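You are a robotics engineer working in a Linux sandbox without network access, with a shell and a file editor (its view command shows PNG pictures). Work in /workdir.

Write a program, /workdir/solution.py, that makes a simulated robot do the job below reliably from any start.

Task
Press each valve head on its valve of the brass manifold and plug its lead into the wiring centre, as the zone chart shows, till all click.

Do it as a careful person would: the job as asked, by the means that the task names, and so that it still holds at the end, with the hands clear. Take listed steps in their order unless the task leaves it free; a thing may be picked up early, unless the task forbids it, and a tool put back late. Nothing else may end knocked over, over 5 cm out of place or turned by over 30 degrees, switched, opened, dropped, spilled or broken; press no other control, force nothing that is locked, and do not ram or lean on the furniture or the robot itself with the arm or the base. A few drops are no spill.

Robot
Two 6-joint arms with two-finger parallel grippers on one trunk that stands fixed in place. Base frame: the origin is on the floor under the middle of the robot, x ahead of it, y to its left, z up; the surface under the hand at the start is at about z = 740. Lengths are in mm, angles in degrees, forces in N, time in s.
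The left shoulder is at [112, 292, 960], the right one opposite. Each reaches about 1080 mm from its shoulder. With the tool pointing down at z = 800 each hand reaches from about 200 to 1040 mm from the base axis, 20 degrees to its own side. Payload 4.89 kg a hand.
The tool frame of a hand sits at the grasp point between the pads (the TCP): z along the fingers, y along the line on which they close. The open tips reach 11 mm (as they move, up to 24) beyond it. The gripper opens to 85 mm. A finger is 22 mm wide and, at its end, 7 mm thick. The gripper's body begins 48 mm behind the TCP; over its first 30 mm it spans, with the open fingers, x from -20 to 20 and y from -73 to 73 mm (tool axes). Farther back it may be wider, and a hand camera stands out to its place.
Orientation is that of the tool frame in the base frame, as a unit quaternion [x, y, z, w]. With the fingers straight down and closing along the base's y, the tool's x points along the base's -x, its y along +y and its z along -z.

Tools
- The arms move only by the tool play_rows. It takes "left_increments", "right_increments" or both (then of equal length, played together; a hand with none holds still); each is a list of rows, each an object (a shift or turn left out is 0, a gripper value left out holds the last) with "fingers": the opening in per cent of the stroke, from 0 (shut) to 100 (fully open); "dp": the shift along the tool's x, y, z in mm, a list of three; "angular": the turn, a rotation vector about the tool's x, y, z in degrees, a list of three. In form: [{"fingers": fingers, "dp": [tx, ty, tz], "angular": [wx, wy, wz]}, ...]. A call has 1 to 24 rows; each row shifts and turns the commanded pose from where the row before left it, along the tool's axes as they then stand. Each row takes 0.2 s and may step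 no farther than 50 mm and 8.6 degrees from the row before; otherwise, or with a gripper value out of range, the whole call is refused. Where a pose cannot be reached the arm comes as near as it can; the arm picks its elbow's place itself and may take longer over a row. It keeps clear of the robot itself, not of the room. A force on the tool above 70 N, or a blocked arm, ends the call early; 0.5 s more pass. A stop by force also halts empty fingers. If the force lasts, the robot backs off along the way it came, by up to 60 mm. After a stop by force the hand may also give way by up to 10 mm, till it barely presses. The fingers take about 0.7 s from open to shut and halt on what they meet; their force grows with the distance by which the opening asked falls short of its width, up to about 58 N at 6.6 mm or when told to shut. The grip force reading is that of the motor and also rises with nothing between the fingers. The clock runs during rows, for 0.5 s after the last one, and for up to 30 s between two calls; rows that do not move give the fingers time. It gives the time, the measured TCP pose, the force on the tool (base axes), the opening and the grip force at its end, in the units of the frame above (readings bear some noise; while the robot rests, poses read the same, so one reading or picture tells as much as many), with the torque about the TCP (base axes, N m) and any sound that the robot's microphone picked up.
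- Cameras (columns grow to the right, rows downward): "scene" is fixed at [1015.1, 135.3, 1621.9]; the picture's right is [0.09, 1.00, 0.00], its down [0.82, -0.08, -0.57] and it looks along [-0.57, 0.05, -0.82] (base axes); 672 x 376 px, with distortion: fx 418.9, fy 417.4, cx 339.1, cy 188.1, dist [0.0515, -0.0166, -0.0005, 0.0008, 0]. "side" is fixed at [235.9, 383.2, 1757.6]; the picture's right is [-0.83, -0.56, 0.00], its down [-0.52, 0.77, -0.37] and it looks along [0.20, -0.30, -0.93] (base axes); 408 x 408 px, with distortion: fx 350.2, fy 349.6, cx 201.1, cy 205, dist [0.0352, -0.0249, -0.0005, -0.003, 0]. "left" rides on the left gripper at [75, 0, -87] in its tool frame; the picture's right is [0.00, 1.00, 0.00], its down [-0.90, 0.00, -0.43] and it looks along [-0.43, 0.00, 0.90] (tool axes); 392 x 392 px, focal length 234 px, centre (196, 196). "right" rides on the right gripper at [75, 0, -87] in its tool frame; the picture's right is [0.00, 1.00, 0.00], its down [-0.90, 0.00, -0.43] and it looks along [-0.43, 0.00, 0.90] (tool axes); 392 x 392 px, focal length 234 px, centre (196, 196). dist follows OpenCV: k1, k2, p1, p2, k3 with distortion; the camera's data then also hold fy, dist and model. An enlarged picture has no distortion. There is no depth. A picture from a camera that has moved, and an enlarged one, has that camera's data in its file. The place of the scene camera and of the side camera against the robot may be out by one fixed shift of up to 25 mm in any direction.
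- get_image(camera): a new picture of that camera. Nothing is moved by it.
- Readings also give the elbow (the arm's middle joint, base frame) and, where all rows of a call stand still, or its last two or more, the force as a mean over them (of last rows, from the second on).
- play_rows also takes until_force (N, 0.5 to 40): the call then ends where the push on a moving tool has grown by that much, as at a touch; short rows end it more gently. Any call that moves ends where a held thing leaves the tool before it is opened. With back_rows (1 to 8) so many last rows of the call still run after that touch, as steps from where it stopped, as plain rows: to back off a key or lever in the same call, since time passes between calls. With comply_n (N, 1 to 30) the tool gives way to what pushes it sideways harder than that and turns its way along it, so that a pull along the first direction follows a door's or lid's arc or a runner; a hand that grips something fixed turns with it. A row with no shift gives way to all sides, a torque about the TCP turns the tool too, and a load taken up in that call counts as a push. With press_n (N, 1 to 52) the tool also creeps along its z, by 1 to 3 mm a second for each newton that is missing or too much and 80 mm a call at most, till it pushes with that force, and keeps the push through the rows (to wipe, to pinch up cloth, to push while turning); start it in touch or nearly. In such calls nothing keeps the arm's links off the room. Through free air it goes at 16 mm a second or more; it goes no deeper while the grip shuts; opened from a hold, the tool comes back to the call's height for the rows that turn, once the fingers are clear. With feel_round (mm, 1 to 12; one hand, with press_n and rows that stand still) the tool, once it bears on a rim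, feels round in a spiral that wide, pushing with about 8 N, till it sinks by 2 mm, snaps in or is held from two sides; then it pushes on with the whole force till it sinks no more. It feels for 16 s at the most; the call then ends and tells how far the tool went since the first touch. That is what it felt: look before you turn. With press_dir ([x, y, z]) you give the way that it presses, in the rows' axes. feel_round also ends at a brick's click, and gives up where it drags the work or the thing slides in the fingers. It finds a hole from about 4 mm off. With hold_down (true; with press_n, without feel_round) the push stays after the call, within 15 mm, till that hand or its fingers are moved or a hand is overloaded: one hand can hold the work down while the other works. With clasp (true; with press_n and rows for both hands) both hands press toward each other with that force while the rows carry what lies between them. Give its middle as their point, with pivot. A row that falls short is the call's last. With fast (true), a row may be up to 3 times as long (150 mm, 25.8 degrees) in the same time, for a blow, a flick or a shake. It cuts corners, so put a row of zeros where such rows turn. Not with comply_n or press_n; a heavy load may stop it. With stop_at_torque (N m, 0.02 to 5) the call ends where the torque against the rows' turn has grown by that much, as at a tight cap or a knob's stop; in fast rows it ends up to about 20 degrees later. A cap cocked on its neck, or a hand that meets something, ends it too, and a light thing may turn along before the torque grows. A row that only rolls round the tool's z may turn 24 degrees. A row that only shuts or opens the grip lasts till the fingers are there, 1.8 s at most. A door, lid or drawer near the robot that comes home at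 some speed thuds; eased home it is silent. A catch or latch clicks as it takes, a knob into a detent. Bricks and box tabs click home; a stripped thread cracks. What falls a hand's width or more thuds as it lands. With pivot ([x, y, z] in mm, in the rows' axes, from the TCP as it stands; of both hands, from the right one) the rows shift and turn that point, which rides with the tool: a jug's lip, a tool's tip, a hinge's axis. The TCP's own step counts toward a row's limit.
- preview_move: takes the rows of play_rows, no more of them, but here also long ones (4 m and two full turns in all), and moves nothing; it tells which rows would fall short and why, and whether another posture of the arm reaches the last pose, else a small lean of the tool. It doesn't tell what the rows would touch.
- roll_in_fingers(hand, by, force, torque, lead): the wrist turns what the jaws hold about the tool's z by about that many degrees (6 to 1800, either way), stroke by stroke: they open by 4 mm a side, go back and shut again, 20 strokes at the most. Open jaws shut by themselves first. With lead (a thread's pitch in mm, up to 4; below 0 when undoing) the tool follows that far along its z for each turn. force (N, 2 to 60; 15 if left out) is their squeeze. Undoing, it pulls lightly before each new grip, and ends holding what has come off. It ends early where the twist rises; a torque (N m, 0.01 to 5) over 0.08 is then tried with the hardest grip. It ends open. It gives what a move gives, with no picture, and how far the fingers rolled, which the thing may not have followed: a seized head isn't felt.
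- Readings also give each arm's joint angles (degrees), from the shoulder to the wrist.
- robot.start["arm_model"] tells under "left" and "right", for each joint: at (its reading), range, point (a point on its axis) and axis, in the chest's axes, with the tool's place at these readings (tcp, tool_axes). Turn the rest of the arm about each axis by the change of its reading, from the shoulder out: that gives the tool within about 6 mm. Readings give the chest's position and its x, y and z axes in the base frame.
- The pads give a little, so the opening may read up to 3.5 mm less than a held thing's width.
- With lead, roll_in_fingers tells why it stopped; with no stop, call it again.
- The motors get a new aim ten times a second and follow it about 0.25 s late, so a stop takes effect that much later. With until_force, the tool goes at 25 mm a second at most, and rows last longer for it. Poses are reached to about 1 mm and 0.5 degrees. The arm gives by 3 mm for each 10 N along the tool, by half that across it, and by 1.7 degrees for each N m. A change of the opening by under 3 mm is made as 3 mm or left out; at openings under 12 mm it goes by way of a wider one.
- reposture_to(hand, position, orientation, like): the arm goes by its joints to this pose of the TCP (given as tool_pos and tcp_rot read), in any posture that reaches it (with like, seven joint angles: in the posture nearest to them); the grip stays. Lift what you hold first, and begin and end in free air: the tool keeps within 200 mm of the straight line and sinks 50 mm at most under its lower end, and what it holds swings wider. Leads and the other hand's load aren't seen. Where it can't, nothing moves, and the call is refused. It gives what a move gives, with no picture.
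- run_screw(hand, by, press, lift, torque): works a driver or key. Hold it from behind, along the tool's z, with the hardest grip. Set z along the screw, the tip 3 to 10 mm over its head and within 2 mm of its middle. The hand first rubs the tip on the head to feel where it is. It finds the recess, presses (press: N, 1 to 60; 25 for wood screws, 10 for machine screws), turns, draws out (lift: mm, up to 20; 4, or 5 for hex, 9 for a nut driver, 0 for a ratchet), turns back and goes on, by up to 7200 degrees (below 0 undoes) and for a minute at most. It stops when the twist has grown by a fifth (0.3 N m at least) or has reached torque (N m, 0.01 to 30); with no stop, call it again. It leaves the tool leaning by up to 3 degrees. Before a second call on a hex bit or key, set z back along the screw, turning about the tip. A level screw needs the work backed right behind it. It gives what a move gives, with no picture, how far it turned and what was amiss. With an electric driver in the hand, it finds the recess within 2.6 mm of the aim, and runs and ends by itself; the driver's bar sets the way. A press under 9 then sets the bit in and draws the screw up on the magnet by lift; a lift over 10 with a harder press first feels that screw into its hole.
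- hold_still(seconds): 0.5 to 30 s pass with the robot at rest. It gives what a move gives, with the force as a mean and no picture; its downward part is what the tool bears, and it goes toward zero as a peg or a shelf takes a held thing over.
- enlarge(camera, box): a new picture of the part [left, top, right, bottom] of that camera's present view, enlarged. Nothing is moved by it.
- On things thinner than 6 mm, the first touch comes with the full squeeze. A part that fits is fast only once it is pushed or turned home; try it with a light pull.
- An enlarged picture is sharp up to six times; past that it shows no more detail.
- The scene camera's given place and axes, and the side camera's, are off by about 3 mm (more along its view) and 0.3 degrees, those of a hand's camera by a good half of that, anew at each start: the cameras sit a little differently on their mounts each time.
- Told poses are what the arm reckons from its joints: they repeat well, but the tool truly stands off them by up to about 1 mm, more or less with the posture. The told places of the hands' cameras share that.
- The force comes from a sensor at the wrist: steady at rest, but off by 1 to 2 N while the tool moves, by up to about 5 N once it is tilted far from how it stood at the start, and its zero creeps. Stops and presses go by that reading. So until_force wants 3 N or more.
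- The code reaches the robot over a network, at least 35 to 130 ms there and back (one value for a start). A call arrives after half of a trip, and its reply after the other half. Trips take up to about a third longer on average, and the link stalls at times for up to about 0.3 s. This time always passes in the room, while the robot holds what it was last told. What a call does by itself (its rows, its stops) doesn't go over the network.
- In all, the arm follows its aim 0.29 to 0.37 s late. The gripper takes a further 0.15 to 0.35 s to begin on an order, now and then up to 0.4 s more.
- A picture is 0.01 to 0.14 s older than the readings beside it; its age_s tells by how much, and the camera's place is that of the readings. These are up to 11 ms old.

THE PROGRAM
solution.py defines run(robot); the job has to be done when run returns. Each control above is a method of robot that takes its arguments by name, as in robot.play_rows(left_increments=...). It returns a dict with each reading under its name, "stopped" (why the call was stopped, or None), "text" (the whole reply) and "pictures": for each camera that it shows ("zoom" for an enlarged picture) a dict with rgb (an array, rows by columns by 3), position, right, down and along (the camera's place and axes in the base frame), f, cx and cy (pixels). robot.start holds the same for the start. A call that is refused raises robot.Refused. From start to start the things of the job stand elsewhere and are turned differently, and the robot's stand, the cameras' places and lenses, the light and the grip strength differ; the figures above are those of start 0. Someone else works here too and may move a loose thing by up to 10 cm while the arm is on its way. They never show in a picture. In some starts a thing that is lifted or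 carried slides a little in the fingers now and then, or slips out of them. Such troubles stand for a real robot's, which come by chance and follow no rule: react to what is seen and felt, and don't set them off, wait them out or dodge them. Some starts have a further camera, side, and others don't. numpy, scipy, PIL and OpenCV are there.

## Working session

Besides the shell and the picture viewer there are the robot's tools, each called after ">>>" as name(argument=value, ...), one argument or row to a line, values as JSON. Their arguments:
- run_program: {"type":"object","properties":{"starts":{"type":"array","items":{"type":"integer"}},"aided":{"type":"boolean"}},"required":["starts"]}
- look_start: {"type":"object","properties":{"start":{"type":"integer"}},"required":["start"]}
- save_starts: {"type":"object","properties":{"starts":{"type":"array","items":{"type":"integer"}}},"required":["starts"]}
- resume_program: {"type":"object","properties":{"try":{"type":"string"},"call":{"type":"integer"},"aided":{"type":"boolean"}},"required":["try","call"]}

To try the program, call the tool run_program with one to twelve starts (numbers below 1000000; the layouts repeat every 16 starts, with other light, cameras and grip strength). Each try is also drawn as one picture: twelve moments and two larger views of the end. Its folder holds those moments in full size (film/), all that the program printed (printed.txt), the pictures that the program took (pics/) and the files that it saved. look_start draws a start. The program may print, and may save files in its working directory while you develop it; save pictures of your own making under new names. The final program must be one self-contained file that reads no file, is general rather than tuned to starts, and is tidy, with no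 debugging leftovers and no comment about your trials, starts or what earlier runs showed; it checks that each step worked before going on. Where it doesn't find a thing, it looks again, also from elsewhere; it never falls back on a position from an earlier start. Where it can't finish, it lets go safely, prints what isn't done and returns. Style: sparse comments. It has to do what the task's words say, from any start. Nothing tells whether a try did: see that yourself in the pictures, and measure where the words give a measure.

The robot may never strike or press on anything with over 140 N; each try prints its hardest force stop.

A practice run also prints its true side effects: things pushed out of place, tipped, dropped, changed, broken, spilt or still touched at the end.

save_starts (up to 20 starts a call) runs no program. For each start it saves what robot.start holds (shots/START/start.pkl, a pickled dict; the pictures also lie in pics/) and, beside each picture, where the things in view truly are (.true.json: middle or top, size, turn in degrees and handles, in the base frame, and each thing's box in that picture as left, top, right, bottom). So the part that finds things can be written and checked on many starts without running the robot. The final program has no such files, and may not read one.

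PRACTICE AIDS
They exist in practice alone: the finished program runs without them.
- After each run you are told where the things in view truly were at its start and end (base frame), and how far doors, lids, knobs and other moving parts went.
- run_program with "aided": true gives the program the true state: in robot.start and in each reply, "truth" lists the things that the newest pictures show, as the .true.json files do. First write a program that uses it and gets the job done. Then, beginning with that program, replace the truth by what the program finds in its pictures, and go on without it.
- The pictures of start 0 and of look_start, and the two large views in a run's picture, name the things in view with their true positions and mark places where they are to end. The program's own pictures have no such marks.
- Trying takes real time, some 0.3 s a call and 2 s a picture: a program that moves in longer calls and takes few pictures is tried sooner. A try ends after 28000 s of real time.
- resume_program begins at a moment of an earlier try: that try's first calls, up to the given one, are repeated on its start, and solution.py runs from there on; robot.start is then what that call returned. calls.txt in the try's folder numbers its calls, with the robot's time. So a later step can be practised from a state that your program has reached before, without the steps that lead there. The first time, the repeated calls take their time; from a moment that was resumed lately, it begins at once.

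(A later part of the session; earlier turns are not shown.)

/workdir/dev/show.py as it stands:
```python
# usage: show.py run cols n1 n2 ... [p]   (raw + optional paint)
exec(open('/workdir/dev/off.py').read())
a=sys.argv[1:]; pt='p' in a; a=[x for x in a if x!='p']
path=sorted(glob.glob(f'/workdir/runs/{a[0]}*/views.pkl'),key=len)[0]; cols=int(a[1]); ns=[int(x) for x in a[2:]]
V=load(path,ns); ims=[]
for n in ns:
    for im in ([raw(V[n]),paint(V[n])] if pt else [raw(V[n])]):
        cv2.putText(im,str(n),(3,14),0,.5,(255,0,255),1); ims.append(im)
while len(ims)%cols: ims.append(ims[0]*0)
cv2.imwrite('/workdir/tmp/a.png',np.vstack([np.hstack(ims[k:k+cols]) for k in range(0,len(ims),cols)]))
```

View /workdir/tmp/a.png

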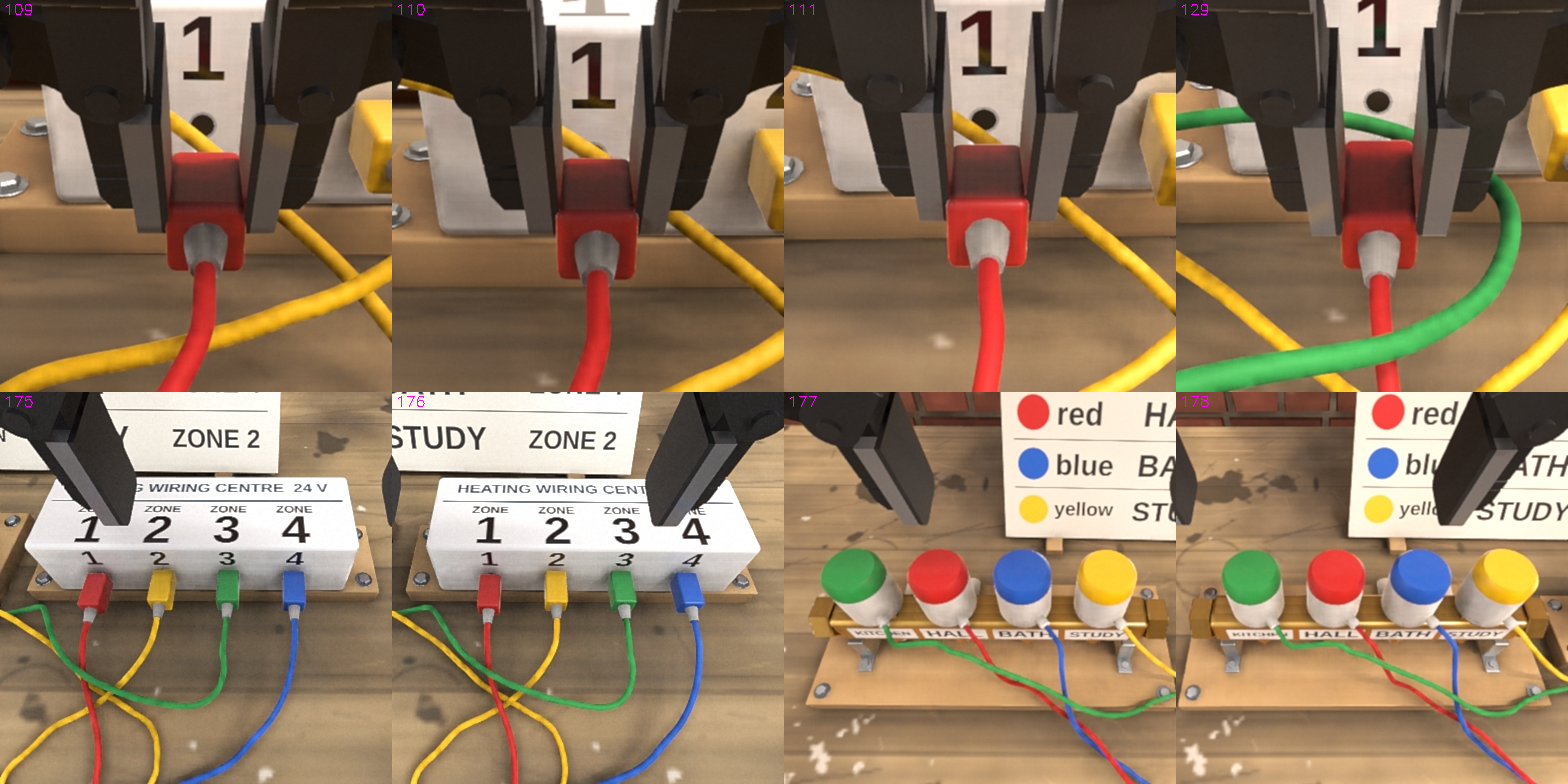

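```bash
cd /workdir && for s in 10 11; do grep -v '^install.*SETBACK' runs/015_start$s/log.txt | sed 's/stopped in row \([0-9]*\) .*the \(c\|co\)\? *\[/row \1 [/' | cut -c1-190; echo; done
```

```text
__init__ @84 v26 (array([525.2, 149.8, 740. ]), array([ 499.2, -200.8,  740. ]), array([709. ,  -3.2, 879. ]), np.float64(188.60000000000036), np.float64(0.14), np.float64(0.03)) (4.0s)
survey @97 v30 gh [338  26 761] t90; rh [ 472 -129  761] t90; bh [236 -66 761] t90; yh [247  56 761] t90; gp [326 124 748] t90; rp [ 415 -150  743] t41 ![410.0, -84.0, 748.0]; bp [ 316 -112 
install @97 v30 ======== ('head', 'blue')
find @106 v33 blue head [236.8 -66.6 761.3] tilt 90 ax -31 ex 59 m 0.86 err [-0.2 -0.6  0.3] T90/59.0 
run @107 v33 [250.6 -74.8 769.7] right stand cost 126 open 61 tilt 40->50 goal [ 308.6 -255.5  766. ]
sight_hold @116 v35 d [ 0.5 -1.4 -1.7] ang 3.7 c 0.71 w 42.2 | nominal err [-0.3  1.2  1.8] T3/100.0 | seen err [ 0.2 -0.2  0.1] T 
   stop @118 row 12 [ 0.7  3.2 -2.2]
   short @128 ['row 5 (row 5: the arm would meet the other arm; short by 8.0 mm and 3.0 degrees)']
escape @132 v36 done 
   short @133 ['row 16 (row 16: the arm would meet the other arm; short by 20.0 mm and 4.0 degrees)']
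survey @147 v40 gh [339  26 761] t90; rh [ 474 -129  761] t90; bh [ 308 -255  766] t0; yh [248  57 761] t90; gp [327 124 748] t90; rp [ 389 -125  748] t90; bp [ 366 -188  748] t92; yp [394 1
install @147 v40 ======== ('head', 'red')
find @157 v43 red head [ 474.3 -129.8  761.3] tilt 90 ax 82 ex 172 m 0.86 err [ 0.3  0.2 -0.7] T90/171.0 
run @158 v43 [ 464.4 -128.4  766.3] left lay cost 276 open 61 tilt 0->0 goal [308.6 -75.5 761.3]
run @164 v44 SETBACK the red head is no longer where it was
survey @179 v48 gh [338  26 761] t90; rh [ 474 -129  761] t90; bh [ 308 -255  766] t0; yh [248  57 761] t90; gp [326 124 748] t90; rp [ 389 -125  748] t90; bp [ 366 -188  749] t87; yp [394 1
install @179 v48 ======== ('head', 'red')
find @190 v51 red head [ 474.1 -129.9  761.3] tilt 90 ax 81 ex 171 m 0.89 err [ 0.1  0.1 -0.7] T90/171.0 
run @191 v51 [ 464.2 -128.4  766.3] left lay cost 281 open 61 tilt 0->0 goal [308.6 -75.5 761.3]
sight_hold @201 v53 d [ 0.2 -0.  -0.3] ang 0.0 c 0.71 w 52.2 | nominal err [-0.4  0.5  0.3] T90/180.0 | seen err [-0.2  0.4  0. ] T 
   stop @203 row 12 [-0.4 -0.2  0.5]
find @216 v56 red head [307.6 -76.4 761.3] tilt 90 ax 80 ex 170 m 0.94 err [-0.4 -0.4 -0.7] T90/170.0 
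run @217 v56 [310.5 -60.6 769.7] right stand cost 126 open 61 tilt 40->50 goal [308.6 -75.5 766. ]
sight_hold @227 v58 d [-0.4  0.4  0.6] ang 2.0 c 0.69 w 42.9 | nominal err [ 0.1 -0.1 -0.9] T0/-56.0 | seen err [-0.3  0.4 -0.3] T 
   stop @229 row 12 [ 1.4 -0.9  0.8]
find @241 v61 red head [308.5 -75.5 766. ] tilt 0 ax 0 ex -145 m 0.93 err [ 0.5 -0.5  0. ] T0/-57.0 
run @242 v61 [308.5 -75.5 785. ] left fit cost 2 open 61 tilt 0->0 goal [525.1 180.8 856. ]
sight_hold @251 v63 d [ 0.   0.2 -0.9] ang 0.0 c 0.72 w 42.2 | nominal err [ 0.4 -0.1 -0.4] T1/-58.0 | seen err [ 0.4  0.1 -1.3] T 
   heard @267 snap [-6.5 -0.5 29.2]
press @267 v63 True off [ 0.  -0.7 -0.2] F [-6.5 -0.5 29.2] 
survey @283 v67 gh [338  26 761] t90; bh [ 307 -238  766] t0; yh [248  57 761] t90; gp [326 124 748] t90; rp [ 425 -107  749] t89; bp [ 310 -148  748] t90; yp [394 162 748] t90 (2.7s)
install @283 v67 ======== ('head', 'yellow')
find @293 v70 yellow head [249.   57.3 761.3] tilt 90 ax -7 ex 83 m 0.93 err [ 0.  -0.7 -1.7] T88/111.0 
run @294 v70 [259.   56.1 769.7] left stand cost 137 open 61 tilt 40->50 goal [358.6 274.5 766. ]
sight_hold @304 v72 d [-0.3 -0.3 -0.5] ang -2.3 c 0.68 w 42.9 | nominal err [ 1.   1.2 -0.5] T3/-134.0 | seen err [ 0.7  0.9 -1.1] T 
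   stop @306 row 12 [ 0.4  1.9 -0.3]
   short @315 ['row 8 (row 8: the arm would meet the other arm; short by 4.0 mm and 2.0 degrees)']
escape @318 v73 done 
survey @335 v77 gh [338  26 761] t90; bh [ 307 -238  766] t0; yh [358 273 766] t0; gp [326 125 748] t90; rp [ 426 -107  748] t90; bp [ 311 -148  748] t90; yp [394 162 748] t90 (3.2s)
install @335 v77 ======== ('plug', 'red')
find @344 v80 red plug [ 425.7 -106.4  748. ] tilt 90 ax 97 ex 0 m 0.89 err [ 0.7 -0.4  0. ] T90/7.0 
run @345 v80 [ 427.7 -121.7  772.1] left fit cost 17 open 34 tilt 30->30 goal [ 485.1 -125.8  784.4]
sight_hold @355 v82 d [-0.2 -0.  -0.4] ang 0.8 c 0.64 w 15.9 | nominal err [-0.4 -0.3  1. ] T90/-89.0 | seen err [-0.7 -0.3  0.6] T 
   heard @369 snap [-18.2   5.5   0.6]
press @369 v82 True off [0.1 0.2 0.8] F [-18.2   5.5   0.6] 
survey @386 v86 gh [338  26 761] t90; bh [ 307 -238  766] t0; yh [357 273 766] t0; gp [326 125 748] t90; bp [ 311 -148  750] t98; yp [394 162 748] t90 (3.0s)
install @386 v86 ======== ('head', 'yellow')
find @398 v89 yellow head [357.7 273.1 766. ] tilt 0 ax 0 ex 136 m 0.87 err [-0.3 -0.9  0. ] T0/-134.0 
run @399 v89 [357.7 273.1 785. ] right fit cost 2 open 61 tilt 0->0 goal [525.4  56.8 856. ]
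sight_hold @408 v91 d [-0.2  0.  -0.3] ang -0.8 c 0.71 w 42.9 | nominal err [ 0.1 -0.2 -0.1] T1/-56.0 | seen err [-0.1 -0.2 -0.4] T 
   heard @424 snap [-5.3 -3.4 29.2]
press @424 v91 True off [ 0.2 -0.2  0.2] F [-5.3 -3.4 29.2] 
survey @440 v95 gh [338  26 761] t90; bh [ 307 -238  766] t0; gp [326 125 748] t90; bp [ 311 -148  749] t96; yp [394 162 748] t90 (2.6s)
install @440 v95 ======== ('plug', 'yellow')
find @451 v98 yellow plug [394.  161.1 748. ] tilt 90 ax -72 ex 0 m 0.89 err [-0.  -0.9  0. ] T90/-162.0 
run @452 v98 [390.8 170.9 772.2] right fit cost 90 open 34 tilt 20->20 goal [ 485.2 -175.8  784.4]
   stop @459 row 18 [ 0.6  8.8 -0.1]
   stop @462 row 8 [0.2 1.3 2.2]
run @464 v99 SETBACK the yellow plug is held back
survey @479 v103 gh [338  26 761] t90; bh [ 307 -238  766] t0; gp [326 125 748] t90; bp [ 310 -149  748] t90; yp [397 162 750] t90 (2.6s)
install @479 v103 ======== ('plug', 'yellow')
find @489 v106 yellow plug [397.1 160.7 748. ] tilt 90 ax -71 ex 0 m 0.89 err [ 0.1 -1.3  0. ] T90/-161.0 
run @490 v106 [393.8 170.4 772.2] right fit cost 35 open 34 tilt 20->20 goal [ 485.2 -175.8  784.4]
sight_hold @500 v108 d [-1.1 -0.   0.2] ang -5.6 c 0.61 w 15.9 | nominal err [ 1.2  0.2 -0.3] T90/-90.0 | seen err [ 0.1  0.2 -0. ] T 
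   heard @515 snap [-21.7   3.8   0.8]
press @515 v108 True off [ 0.6  0.6 -1.1] F [-21.7   3.8   0.8] 
survey @532 v112 gh [338  25 761] t90; bh [ 307 -238  766] t0; gp [326 125 748] t90; bp [ 310 -149  748] t90 (2.3s)
install @532 v112 ======== ('head', 'blue')
   short @536 ['row 6 (row 6: the arm would meet the other arm; short by 5.0 mm and 2.0 degrees)']
escape @540 v113 done 
   short @541 ['row 16 (row 16: the arm would meet the other arm; short by 9.0 mm and 2.0 degrees)']
survey @555 v117 gh [338  25 761] t90; bh [ 307 -239  766] t0; gp [326 124 748] t90; bp [ 310 -149  748] t90 (2.1s)
install @555 v117 ======== ('head', 'green')
find @564 v120 green head [338.2  24.2 761.3] tilt 90 ax 102 ex -168 m 0.88 err [ 0.2 -0.8 -0.7] T90/-168.0 
run @565 v120 [334.7  39.9 769.7] right stand cost 99 open 61 tilt 40->50 goal [338.6  24.5 766. ]
sight_hold @574 v122 d [-0.  0.  1.] ang 0.7 c 0.70 w 42.9 | nominal err [-0.  -0.1 -0.8] T0/-71.0 | seen err [-0.  -0.1  0.2] T 
   stop @576 row 12 [ 1.  -0.8  1.1]
find @588 v125 green head [339.1  24.3 766. ] tilt 0 ax 0 ex -159 m 0.90 err [ 0.1 -0.7  0. ] T0/-71.0 
run @589 v125 [339.1  24.3 785. ] left fit cost 2 open 61 tilt 0->0 goal [524.9 242.8 856. ]
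sight_hold @598 v127 d [ 0.1 -0.1 -0.9] ang 0.6 c 0.73 w 42.9 | nominal err [ 0.6 -0.3  0.3] T0/-58.0 | seen err [ 0.7 -0.4 -0.6] T 
   heard @612 snap [-2.6 -1.1 23.9]
press @612 v127 True off [ 0.4 -0.3  0.7] F [-2.6 -1.1 23.9] 
survey @629 v131 bh [ 307 -239  766] t0; gp [326 125 748] t90; bp [ 310 -149  748] t90 
install @629 v131 ======== ('plug', 'green')
find @638 v134 green plug [326.1 124.  748. ] tilt 90 ax -100 ex 0 m 0.82 err [ 0.1 -1.   0. ] T90/171.0 
run @639 v134 [327.2 130.5 771.6] right fit cost 18 open 34 tilt 12->12 goal [ 485.2 -225.8  784.4]
sight_hold @650 v136 d [-0.1  0.  -0.1] ang -2.0 c 0.62 w 15.9 | nominal err [ 0.4 -0.5  0.4] T90/-90.0 | seen err [ 0.3 -0.5  0.3] T 
press @673 v136 False off [ 4.1  0.5 -1.1] F [-57.6   2.3  10.3] 
sight_hold @676 v137 d [-1.8  0.  -1.8] ang -4.1 c 0.61 w 15.9 | nominal err [ 3.7 -0.3 -0.2] T94/-90.0 | seen err [ 2.  -0.3 -2. ] T 
   stop @680 stopped in row 3 (right hand): it sank and bears again, or is held from two sides; the com [-3.1 -0.6 -0.3]
press @692 v137 False off [5.2 1.7 0.4] F [-58.1  -2.7  16.5] 
sight_hold @695 v138 d [-0.8 -0.  -0.5] ang -3.1 c 0.60 w 15.9 | nominal err [ 3.   0.1 -3.3] T82/-89.0 | seen err [ 2.2  0.  -3.8] T 
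   stop @699 stopped in row 3 (right hand): it sank and bears again, or is held from two sides; the com [-3.2  0.3  0.5]
press @711 v138 False off [ 5.5  0.4 -0.1] F [-63.5  -3.8  18.2] 
   stop @716 row 8 [-0.2 -0.3  1.7]
run @718 v138 SETBACK the green plug does not go home
survey @734 v142 bh [ 307 -238  766] t0; gp [328 126 748] t90; bp [ 310 -149  748] t90 
install @734 v142 ======== ('plug', 'green')
find @743 v145 green plug [328.4 125.6 748. ] tilt 90 ax -100 ex 0 m 0.85 err [ 0.4 -0.4  0. ] T89/170.0 
run @744 v145 [331.1 140.8 772.1] left fit cost 25 open 34 tilt 30->30 goal [ 485.2 -225.8  784.4]
sight_hold @754 v147 d [-0.2 -0.  -0.3] ang 1.4 c 0.57 w 15.9 | nominal err [1.5 0.2 0. ] T89/-90.0 | seen err [ 1.4  0.2 -0.3] T 
   heard @768 snap [-14.3   6.4   1.6]
press @768 v147 True off [ 1.3  0.6 -0.1] F [-14.3   6.4   1.6] 
survey @784 v151 bh [ 307 -238  766] t0; bp [ 309 -149  748] t90 
install @784 v151 ======== ('head', 'blue')
find @793 v154 blue head [ 307.5 -238.5  766. ] tilt 0 ax 0 ex 49 m 0.92 err [-0.5 -0.5  0. ] T0/139.0 
run @794 v154 [ 307.5 -238.5  785. ] right fit cost 16 open 61 tilt 0->0 goal [525.2 118.8 856. ]
sight_hold @805 v156 d [-1.  -1.  -0.2] ang 0.6 c 0.71 w 42.2 | nominal err [ 0.1  0.6 -0. ] T0/-58.0 | seen err [-0.9 -0.4 -0.2] T 
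   heard @818 snap [-0.9 -2.1 16. ]
press @818 v156 True off [ 0.2  0.5 -0. ] F [-0.9 -2.1 16. ] 
survey @834 v160 bp [332 -48 748] t90 
install @834 v160 ======== ('plug', 'blue')
find @844 v163 blue plug [332.6 -48.9 748. ] tilt 90 ax 149 ex 0 m 0.86 err [-0.4 -0.9  0. ] T89/-121.0 
run @845 v163 [338.2 -52.2 771.6] right fit cost 16 open 34 tilt 12->12 goal [ 485.2 -275.8  784.4]
sight_hold @855 v165 d [ 0. -0.  0.] ang 1.4 c 0.64 w 15.9 | nominal err [ 0.  -0.4 -0.2] T89/90.0 | seen err [ 0.1 -0.4 -0.2] T 
   heard @868 snap [-16.1   4.1   5.8]
press @868 v165 True off [0.1 0.7 0.1] F [-16.1   4.1   5.8] 
inspect @885 v169 fitted 8 
calls 886 views 169

__init__ @84 v26 (array([625. ,  50.9, 740. ]), array([ 599.8, -299.3,  740. ]), array([862.5,  22.8, 879. ]), np.float64(290.30000000000064), np.float64(0.09), np.float64(-0.14)) (4.1s)
survey @97 v30 gh [372   3 761] t90; rh [ 573 -149  761] t90; bh [407 -82 761] t90; yh [490  -5 761] t90; gp [414  81 748] t90; rp [ 510 -182  749] t89; bp [356 -99 748] t90; yp [501  61 749
install @97 v30 ======== ('head', 'red')
find @106 v33 red head [ 573.1 -149.5  761.3] tilt 90 ax 77 ex 167 m 0.87 err [0.1 0.5 0.3] T90/167.0 
run @107 v33 [ 511.  -223.9  767.2] right tow cost 394 open 18 tilt 0->0 goal [ 422.9 -448.2  785. ]
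   stop @110 row 5 [-0.1  1.   0.7]
grip @112 v33 w 2.1 z 765.2 
survey @130 v37 gh [372   3 761] t90; rh [ 462 -338  761] t90; bh [406 -82 761] t90; yh [490  -6 761] t90; gp [414  80 748] t90; rp [ 416 -405  748] t90; bp [356 -99 748] t90; yp [501  61 74
install @130 v37 ======== ('head', 'yellow')
find @140 v40 yellow head [490.2  -5.9 761.3] tilt 90 ax 179 ex -91 m 0.93 err [0.2 1.1 0.3] T91/-94.0 
run @141 v40 [474.1  -5.6 769.7] right stand cost 126 open 52 tilt 40->50 goal [490.3 -34.2 766. ]
sight_hold @150 v42 d [-0.8  2.3 -0.2] ang 2.5 c 0.68 w 42.4 | nominal err [ 0.5 -0.5 -0.4] T1/-81.0 | seen err [-0.3  1.8 -0.5] T 
   stop @152 row 11 [ 1.1  1.1 -0.5]
find @166 v45 yellow head [488.4 -28.7 771.5] tilt 14 ax 102 ex -172 m 0.91 err [0.4 1.3 0.5] T14/-81.0 
run @167 v45 [487.5 -24.2 789.9] left fit cost 6 open 61 tilt 14->0 goal [625.1 -42.1 856. ]
sight_hold @176 v47 d [ 0.1 -0.4 -1.2] ang 0.5 c 0.61 w 42.8 | nominal err [-0.5  0.8  0.8] T0/-55.0 | seen err [-0.4  0.5 -0.4] T 
   heard @194 snap [-7.9  5.2 36.7]
press @194 v47 True off [0.3 0.  1.6] F [-7.9  5.2 36.7] 
survey @211 v51 gh [373   1 761] t90; rh [ 462 -338  761] t90; bh [406 -82 761] t90; gp [414  81 748] t90; rp [ 416 -404  748] t90; bp [356 -99 748] t90; yp [501  61 749] t93 (3.1s)
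install @211 v51 ======== ('plug', 'yellow')
find @221 v54 yellow plug [501.6  60.6 748. ] tilt 90 ax -100 ex 0 m 0.89 err [-0.4  0.6  0. ] T90/170.0 
run @222 v54 [504.3  75.8 772.1] left fit cost 90 open 34 tilt 30->30 goal [ 585.8 -274.3  784.4]
sight_hold @232 v56 d [0.1 0.  0.1] ang -3.5 c 0.62 w 16.0 | nominal err [-0.1 -0.   0.8] T93/-90.0 | seen err [-0.1 -0.   0.9] T 
   heard @246 snap [-20.    4.3   4.7]
press @246 v56 True off [-0.  -0.7  0.2] F [-20.    4.3   4.7] 
survey @262 v60 gh [373   0 761] t90; rh [ 462 -338  761] t90; bh [406 -82 761] t90; gp [414  80 748] t90; rp [ 415 -405  748] t90; bp [356 -99 748] t90 (2.5s)
install @262 v60 ======== ('head', 'red')
find @271 v63 red head [ 461.6 -338.5  761.3] tilt 90 ax 115 ex -155 m 0.93 err [-0.4  0.5 -0.7] T90/26.0 
run @272 v63 [ 453.3 -320.9  770.8] right stand cost 146 open 61 tilt 30->60 goal [ 480.3 -324.2  766. ]
sight_hold @281 v65 d [-0.   0.6 -0.2] ang 0.0 c 0.77 w 42.8 | nominal err [-0.1 -0.3  1.7] T0/-66.0 | seen err [-0.1  0.3  1.5] T 
   stop @283 row 12 [ 2.8  1.1 -2.2]
find @294 v68 red head [ 480.4 -323.4  766. ] tilt 0 ax 0 ex -156 m 0.92 err [0.4 0.6 0. ] T0/-66.0 
run @295 v68 [ 480.4 -323.4  785. ] right fit cost 2 open 61 tilt 0->0 goal [624.9  81.9 856. ]
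sight_hold @304 v70 d [-0.1 -0.7 -0.8] ang 0.5 c 0.72 w 42.8 | nominal err [ 0.5  0.7 -0.2] T0/-56.0 | seen err [ 0.4 -0.  -1. ] T 
   heard @322 snap [-6.2 -5.6 32.4]
press @322 v70 True off [ 0.3 -0.4  0.1] F [-6.2 -5.6 32.4] 
survey @338 v74 gh [373   0 761] t90; bh [406 -81 761] t90; gp [414  80 748] t90; rp [ 512 -354  748] t90; bp [356 -99 748] t90 (2.2s)
install @338 v74 ======== ('plug', 'red')
escape @344 v75 done 
survey @357 v79 gh [373   0 761] t90; bh [406 -81 761] t90; gp [414  81 748] t90; rp [ 512 -354  748] t90; bp [356 -99 748] t90 (2.1s)
install @357 v79 ======== ('plug', 'red')
escape @363 v80 done 
survey @376 v84 gh [373   0 761] t90; bh [406 -81 761] t90; gp [414  81 748] t90; rp [ 512 -354  748] t90; bp [356 -99 748] t90 (2.4s)
install @376 v84 ======== ('plug', 'red')
find @385 v87 red plug [ 511.4 -354.5  748. ] tilt 90 ax -2 ex 0 m 0.87 err [0.4 0.5 0. ] T90/-92.0 
run @386 v87 [ 504.9 -354.2  771.6] right fit cost 16 open 34 tilt 12->12 goal [ 585.9 -224.3  784.4]
sight_hold @396 v89 d [ 0.5 -0.   0.6] ang 0.7 c 0.66 w 16.0 | nominal err [-0.6 -0.2 -0.9] T90/-90.0 | seen err [-0.1 -0.2 -0.4] T 
   heard @408 snap [-12.4  -3.6   2.9]
press @408 v89 True off [-1.1 -0.6 -0.1] F [-12.4  -3.6   2.9] 
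survey @424 v93 gh [373   0 761] t90; bh [406 -81 761] t90; gp [414  81 748] t90; bp [356 -99 748] t90 (2.1s)
install @424 v93 ======== ('head', 'blue')
find @434 v96 blue head [407.2 -81.8 761.3] tilt 90 ax -138 ex -48 m 0.93 err [ 0.2  1.2 -0.7] T90/-48.0 
run @435 v96 [396.4 -91.4 770.8] right stand cost 195 open 61 tilt 30->60 goal [ 500.3 -174.2  766. ]
sight_hold @444 v98 d [0.  0.1 1.3] ang -0.5 c 0.69 w 42.4 | nominal err [ 0.   0.4 -0.2] T1/78.0 | seen err [0.  0.5 1.1] T1/7 
   stop @446 row 8 [ 2.8  4.5 -0.7]
find @457 v101 blue head [ 495.5 -141.7  766. ] tilt 0 ax 0 ex -34 m 0.91 err [0.5 0.3 0. ] T0/53.0 
run @458 v101 [ 495.5 -141.7  785. ] right fit cost 22 open 61 tilt 0->0 goal [625.   19.9 856. ]
sight_hold @467 v103 d [ 0.6 -0.5 -1.3] ang -0.9 c 0.71 w 42.4 | nominal err [-0.2  0.2  0.3] T1/-91.0 | seen err [ 0.4 -0.3 -1. ] T 
   heard @481 snap [-1.5 -6.1 19.3]
press @481 v103 True off [ 0.1 -1.   0.1] F [-1.5 -6.1 19.3] 
survey @498 v107 gh [373   0 761] t90; gp [414  81 748] t90; bp [ 356 -100  748] t90 
install @498 v107 ======== ('plug', 'blue')
find @509 v110 blue plug [356.5 -99.5 748. ] tilt 90 ax 88 ex 0 m 0.83 err [0.5 1.5 0. ] T90/-2.0 
run @510 v110 [ 356.2 -106.1  771.6] right fit cost 16 open 34 tilt 12->12 goal [ 585.6 -374.3  784.4]
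sight_hold @520 v112 d [-0.6 -0.  -0.6] ang -0.8 c 0.70 w 16.0 | nominal err [ 1.3 -0.4  0.4] T92/-90.0 | seen err [ 0.7 -0.4 -0.2] T 
   heard @534 snap [-14.5  -3.3   4. ]
press @534 v112 True off [ 1.2 -0.6 -0.3] F [-14.5  -3.3   4. ] 
survey @550 v116 gh [373   0 761] t90; gp [414  81 748] t90 
install @550 v116 ======== ('head', 'green')
find @559 v119 green head [373.6   0.2 761.3] tilt 90 ax -161 ex -71 m 0.84 err [ 0.6  1.2 -0.7] T90/109.0 
run @560 v119 [358.4  -5.  769.7] left stand cost 106 open 61 tilt 40->50 goal [410.3 -14.2 766. ]
sight_hold @570 v121 SETBACK the green head sits askew in the fingers
   stop @573 row 8 [-1.6 -1.4  5.4]
run @575 v121 SETBACK the green head sits askew in the fingers
survey @590 v125 gh [372   1 761] t90; gp [414  81 748] t90 
install @590 v125 ======== ('head', 'green')
find @600 v128 green head [373.1   0.1 761.3] tilt 90 ax -161 ex -71 m 0.86 err [ 0.1  0.1 -0.7] T90/-71.0 
run @601 v128 [359.4  -4.6 770.8] right stand cost 106 open 61 tilt 30->60 goal [440.3 -14.2 766. ]
sight_hold @611 v130 d [0.3 0.9 1. ] ang 0.0 c 0.69 w 42.8 | nominal err [-0.7 -0.2 -1.3] T0/73.0 | seen err [-0.4  0.7 -0.3] T 
   stop @613 row 12 [ 1.8  1.3 -0.4]
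find @625 v133 green head [437.4 -13.2 769.1] tilt 11 ax 156 ex -19 m 0.86 err [ 0.4  0.8 -0.9] T11/71.0 
run @626 v133 [434.1 -11.7 787.8] right fit cost 6 open 61 tilt 11->0 goal [624.8 143.9 856. ]
   stop @633 row 5 [ 0.9 -0.4  0.4]
run @635 v134 SETBACK the green head slipped
survey @650 v138 gh [470 -20 769] t17; gp [414  81 748] t90 
install @650 v138 ======== ('head', 'green')
find @660 v141 green head [470.  -20.3 771.1] tilt 15 ax 127 ex -50 m 0.88 err [0.  0.7 0.1] T15/41.0 
run @661 v141 [467.  -16.4 789.5] right fit cost 6 open 61 tilt 15->0 goal [624.8 143.9 856. ]
sight_hold @670 v143 d [ 0.2  0.2 -1.9] ang 1.1 c 0.69 w 42.8 | nominal err [0.6 0.7 0.4] T0/-55.0 | seen err [ 0.7  1.  -1.5] T 
   heard @685 snap [-2.8 -6.2 23.2]
press @685 v143 True off [ 0.4 -0.7  1. ] F [-2.8 -6.2 23.2] 
survey @702 v147 gp [414  80 748] t90 
install @702 v147 ======== ('plug', 'green')
find @711 v150 green plug [414.4  80.  748. ] tilt 90 ax -81 ex 0 m 0.82 err [0.4 1.  0. ] T90/-171.0 
run @712 v150 [412.1  95.2 772.1] left fit cost 13 open 34 tilt 30->30 goal [ 585.7 -324.3  784.4]
sight_hold @722 v152 d [0.2 0.  0.4] ang 0.9 c 0.61 w 16.0 | nominal err [-0.9  0.7  0.1] T90/-90.0 | seen err [-0.7  0.7  0.6] T 
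   heard @735 snap [-14.3   2.3   4.3]
press @735 v152 True off [-0.3 -0.8  0.6] F [-14.3   2.3   4.3] 
inspect @753 v156 fitted 8 
calls 755 views 156
```

```bash
cd /workdir && python3 dev/show.py 015_start10 4 43 135 136 146 && cp tmp/a.png tmp/b.png && python3 dev/show.py 015_start11 4 119 120 133 74 && cp tmp/a.png tmp/c.png && python3 dev/show.py 015_start3 4 47 94 264 299 && cp tmp/a.png tmp/d.png && python3 dev/show.py 015_start1 4 151 150 93 156 && python3 -c "
import cv2,numpy as np
cv2.imwrite('tmp/a.png',np.vstack([cv2.imread('tmp/%s.png'%k) for k in 'bcda']))"; sed -n '/^12[0-9] /p;/^13[0-3] /p;/^31[0-9] /p' runs/015_start10/trace.txt | cut -c1-130; sed -n '/^3[34][0-9] /p' runs/015_start11/trace.txt | cut -c1-130 | tail -9
```

```text
120 183 move r 3 {'until_force': 12} [ 288.1 -199.2  819.7] F [ 0.2  3.  -2.6] w 59.2  
121 189 move r 24  [ 365.3 -638.3 1073.7] F [-0.3  1.  -0.9] w 59.2  
122 190 move r 1  [ 369.4 -659.2 1080.7] F [-0.8  1.2 -0.4] w 59.2  
123 196 move l 24  [362.2 -39.4 967.1] F [-0.2  0.1 -0.1] w 85.1  
124 198 move l 7  [ 359.7 -243.2  934.5] F [-0.2  0.1  0. ] w 85.1  
125 199 move l 1  [ 357.3 -242.7  934.2] F [ 0.   0.  -0.5] w 85.1  
126 200 install l 1  [ 357.4 -242.7  934.2] F [-0.3 -0.3 -0.2] w 85.1  
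128 202 move l 7  [ 301.6 -292.1  933.8] F [-0.3 -0.1 -0.4] w 85.1  
129 204 move l 5  [ 357.2 -242.5  933.6] F [-0.5 -0.2  0. ] w 85.1  
131 221 move l 24 {'until_force': 25} [ 474.3  147.4 1020.9] F [-0.4  0.2 -0.4] w 85.1  
132 223 move l 1 {'until_force': 25} [ 479.8  164.9 1025.1] F [-0.2 -0.2 -0.4] w 85.1  
133 227 move l 17  [ 291.3 -274.3  944.2] F [ 0.1 -0.1  0. ] w 85.1  
310 557 move l 1  [ 370.8  659.8 1080.3] F [-0.4 -0.4 -0.7] w 59.6  
311 562 move r 20  [345.  225.9 932.1] F [-0.1  0.1  0.8] w 85.1  
312 563 move r 1  [346.1 226.2 933.9] F [0.  0.5 0.4] w 85.1  
313 564 install r 1  [346.2 226.2 934. ] F [-0.1  0.6  0.6] w 85.1  
315 566 move r 8  [322.  335.5 933.9] F [0.1 0.9 0.4] w 85.1  
316 568 move r 8  [346.6 226.4 933.8] F [0.  1.2 0.9] w 85.1  
318 586 move r 19 {'until_force': 25} [ 481.8 -164.6 1023.9] F [-0.5  1.2  0.6] w 85.1  
319 591 move r 19  [322.5 338.  933.9] F [-0.2  1.1  0.5] w 85.1  
337 555 scan l 1  [ 519.7  206.3 1079. ] F [-0.2 -0.2 -1.3] w 84.8  
339 561 move l 16  [ 524.2 -305.5  913.1] F [-0.4  0.1  0.8] w 84.8  
340 562 move l 1  [ 525.9 -305.7  916.4] F [ 0.1 -0.3 -0.1] w 84.8  
341 563 install l 1  [ 525.8 -305.7  916.4] F [-0.1 -0.1 -0.4] w 84.8  
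344 584 move l 22 {'until_force': 25} [ 479.7  165.4 1023.8] F [-0.4 -0.7 -0.5] w 84.8  
345 585 move l 3  [ 479.   251.1 1110.3] F [ 0.3 -0.5 -1.5] w 84.8  
346 586 scan l 1  [ 478.8  251.  1110.5] F [ 0.2 -0.4 -1.5] w 84.8  
348 588 move l 5  [ 478.6   30.5 1110.5] F [ 0.   0.4 -0.6] w 84.8  
349 589 scan l 1  [ 478.5   30.5 1110.7] F [-0.3 -0.2 -1.3] w 84.8  
```

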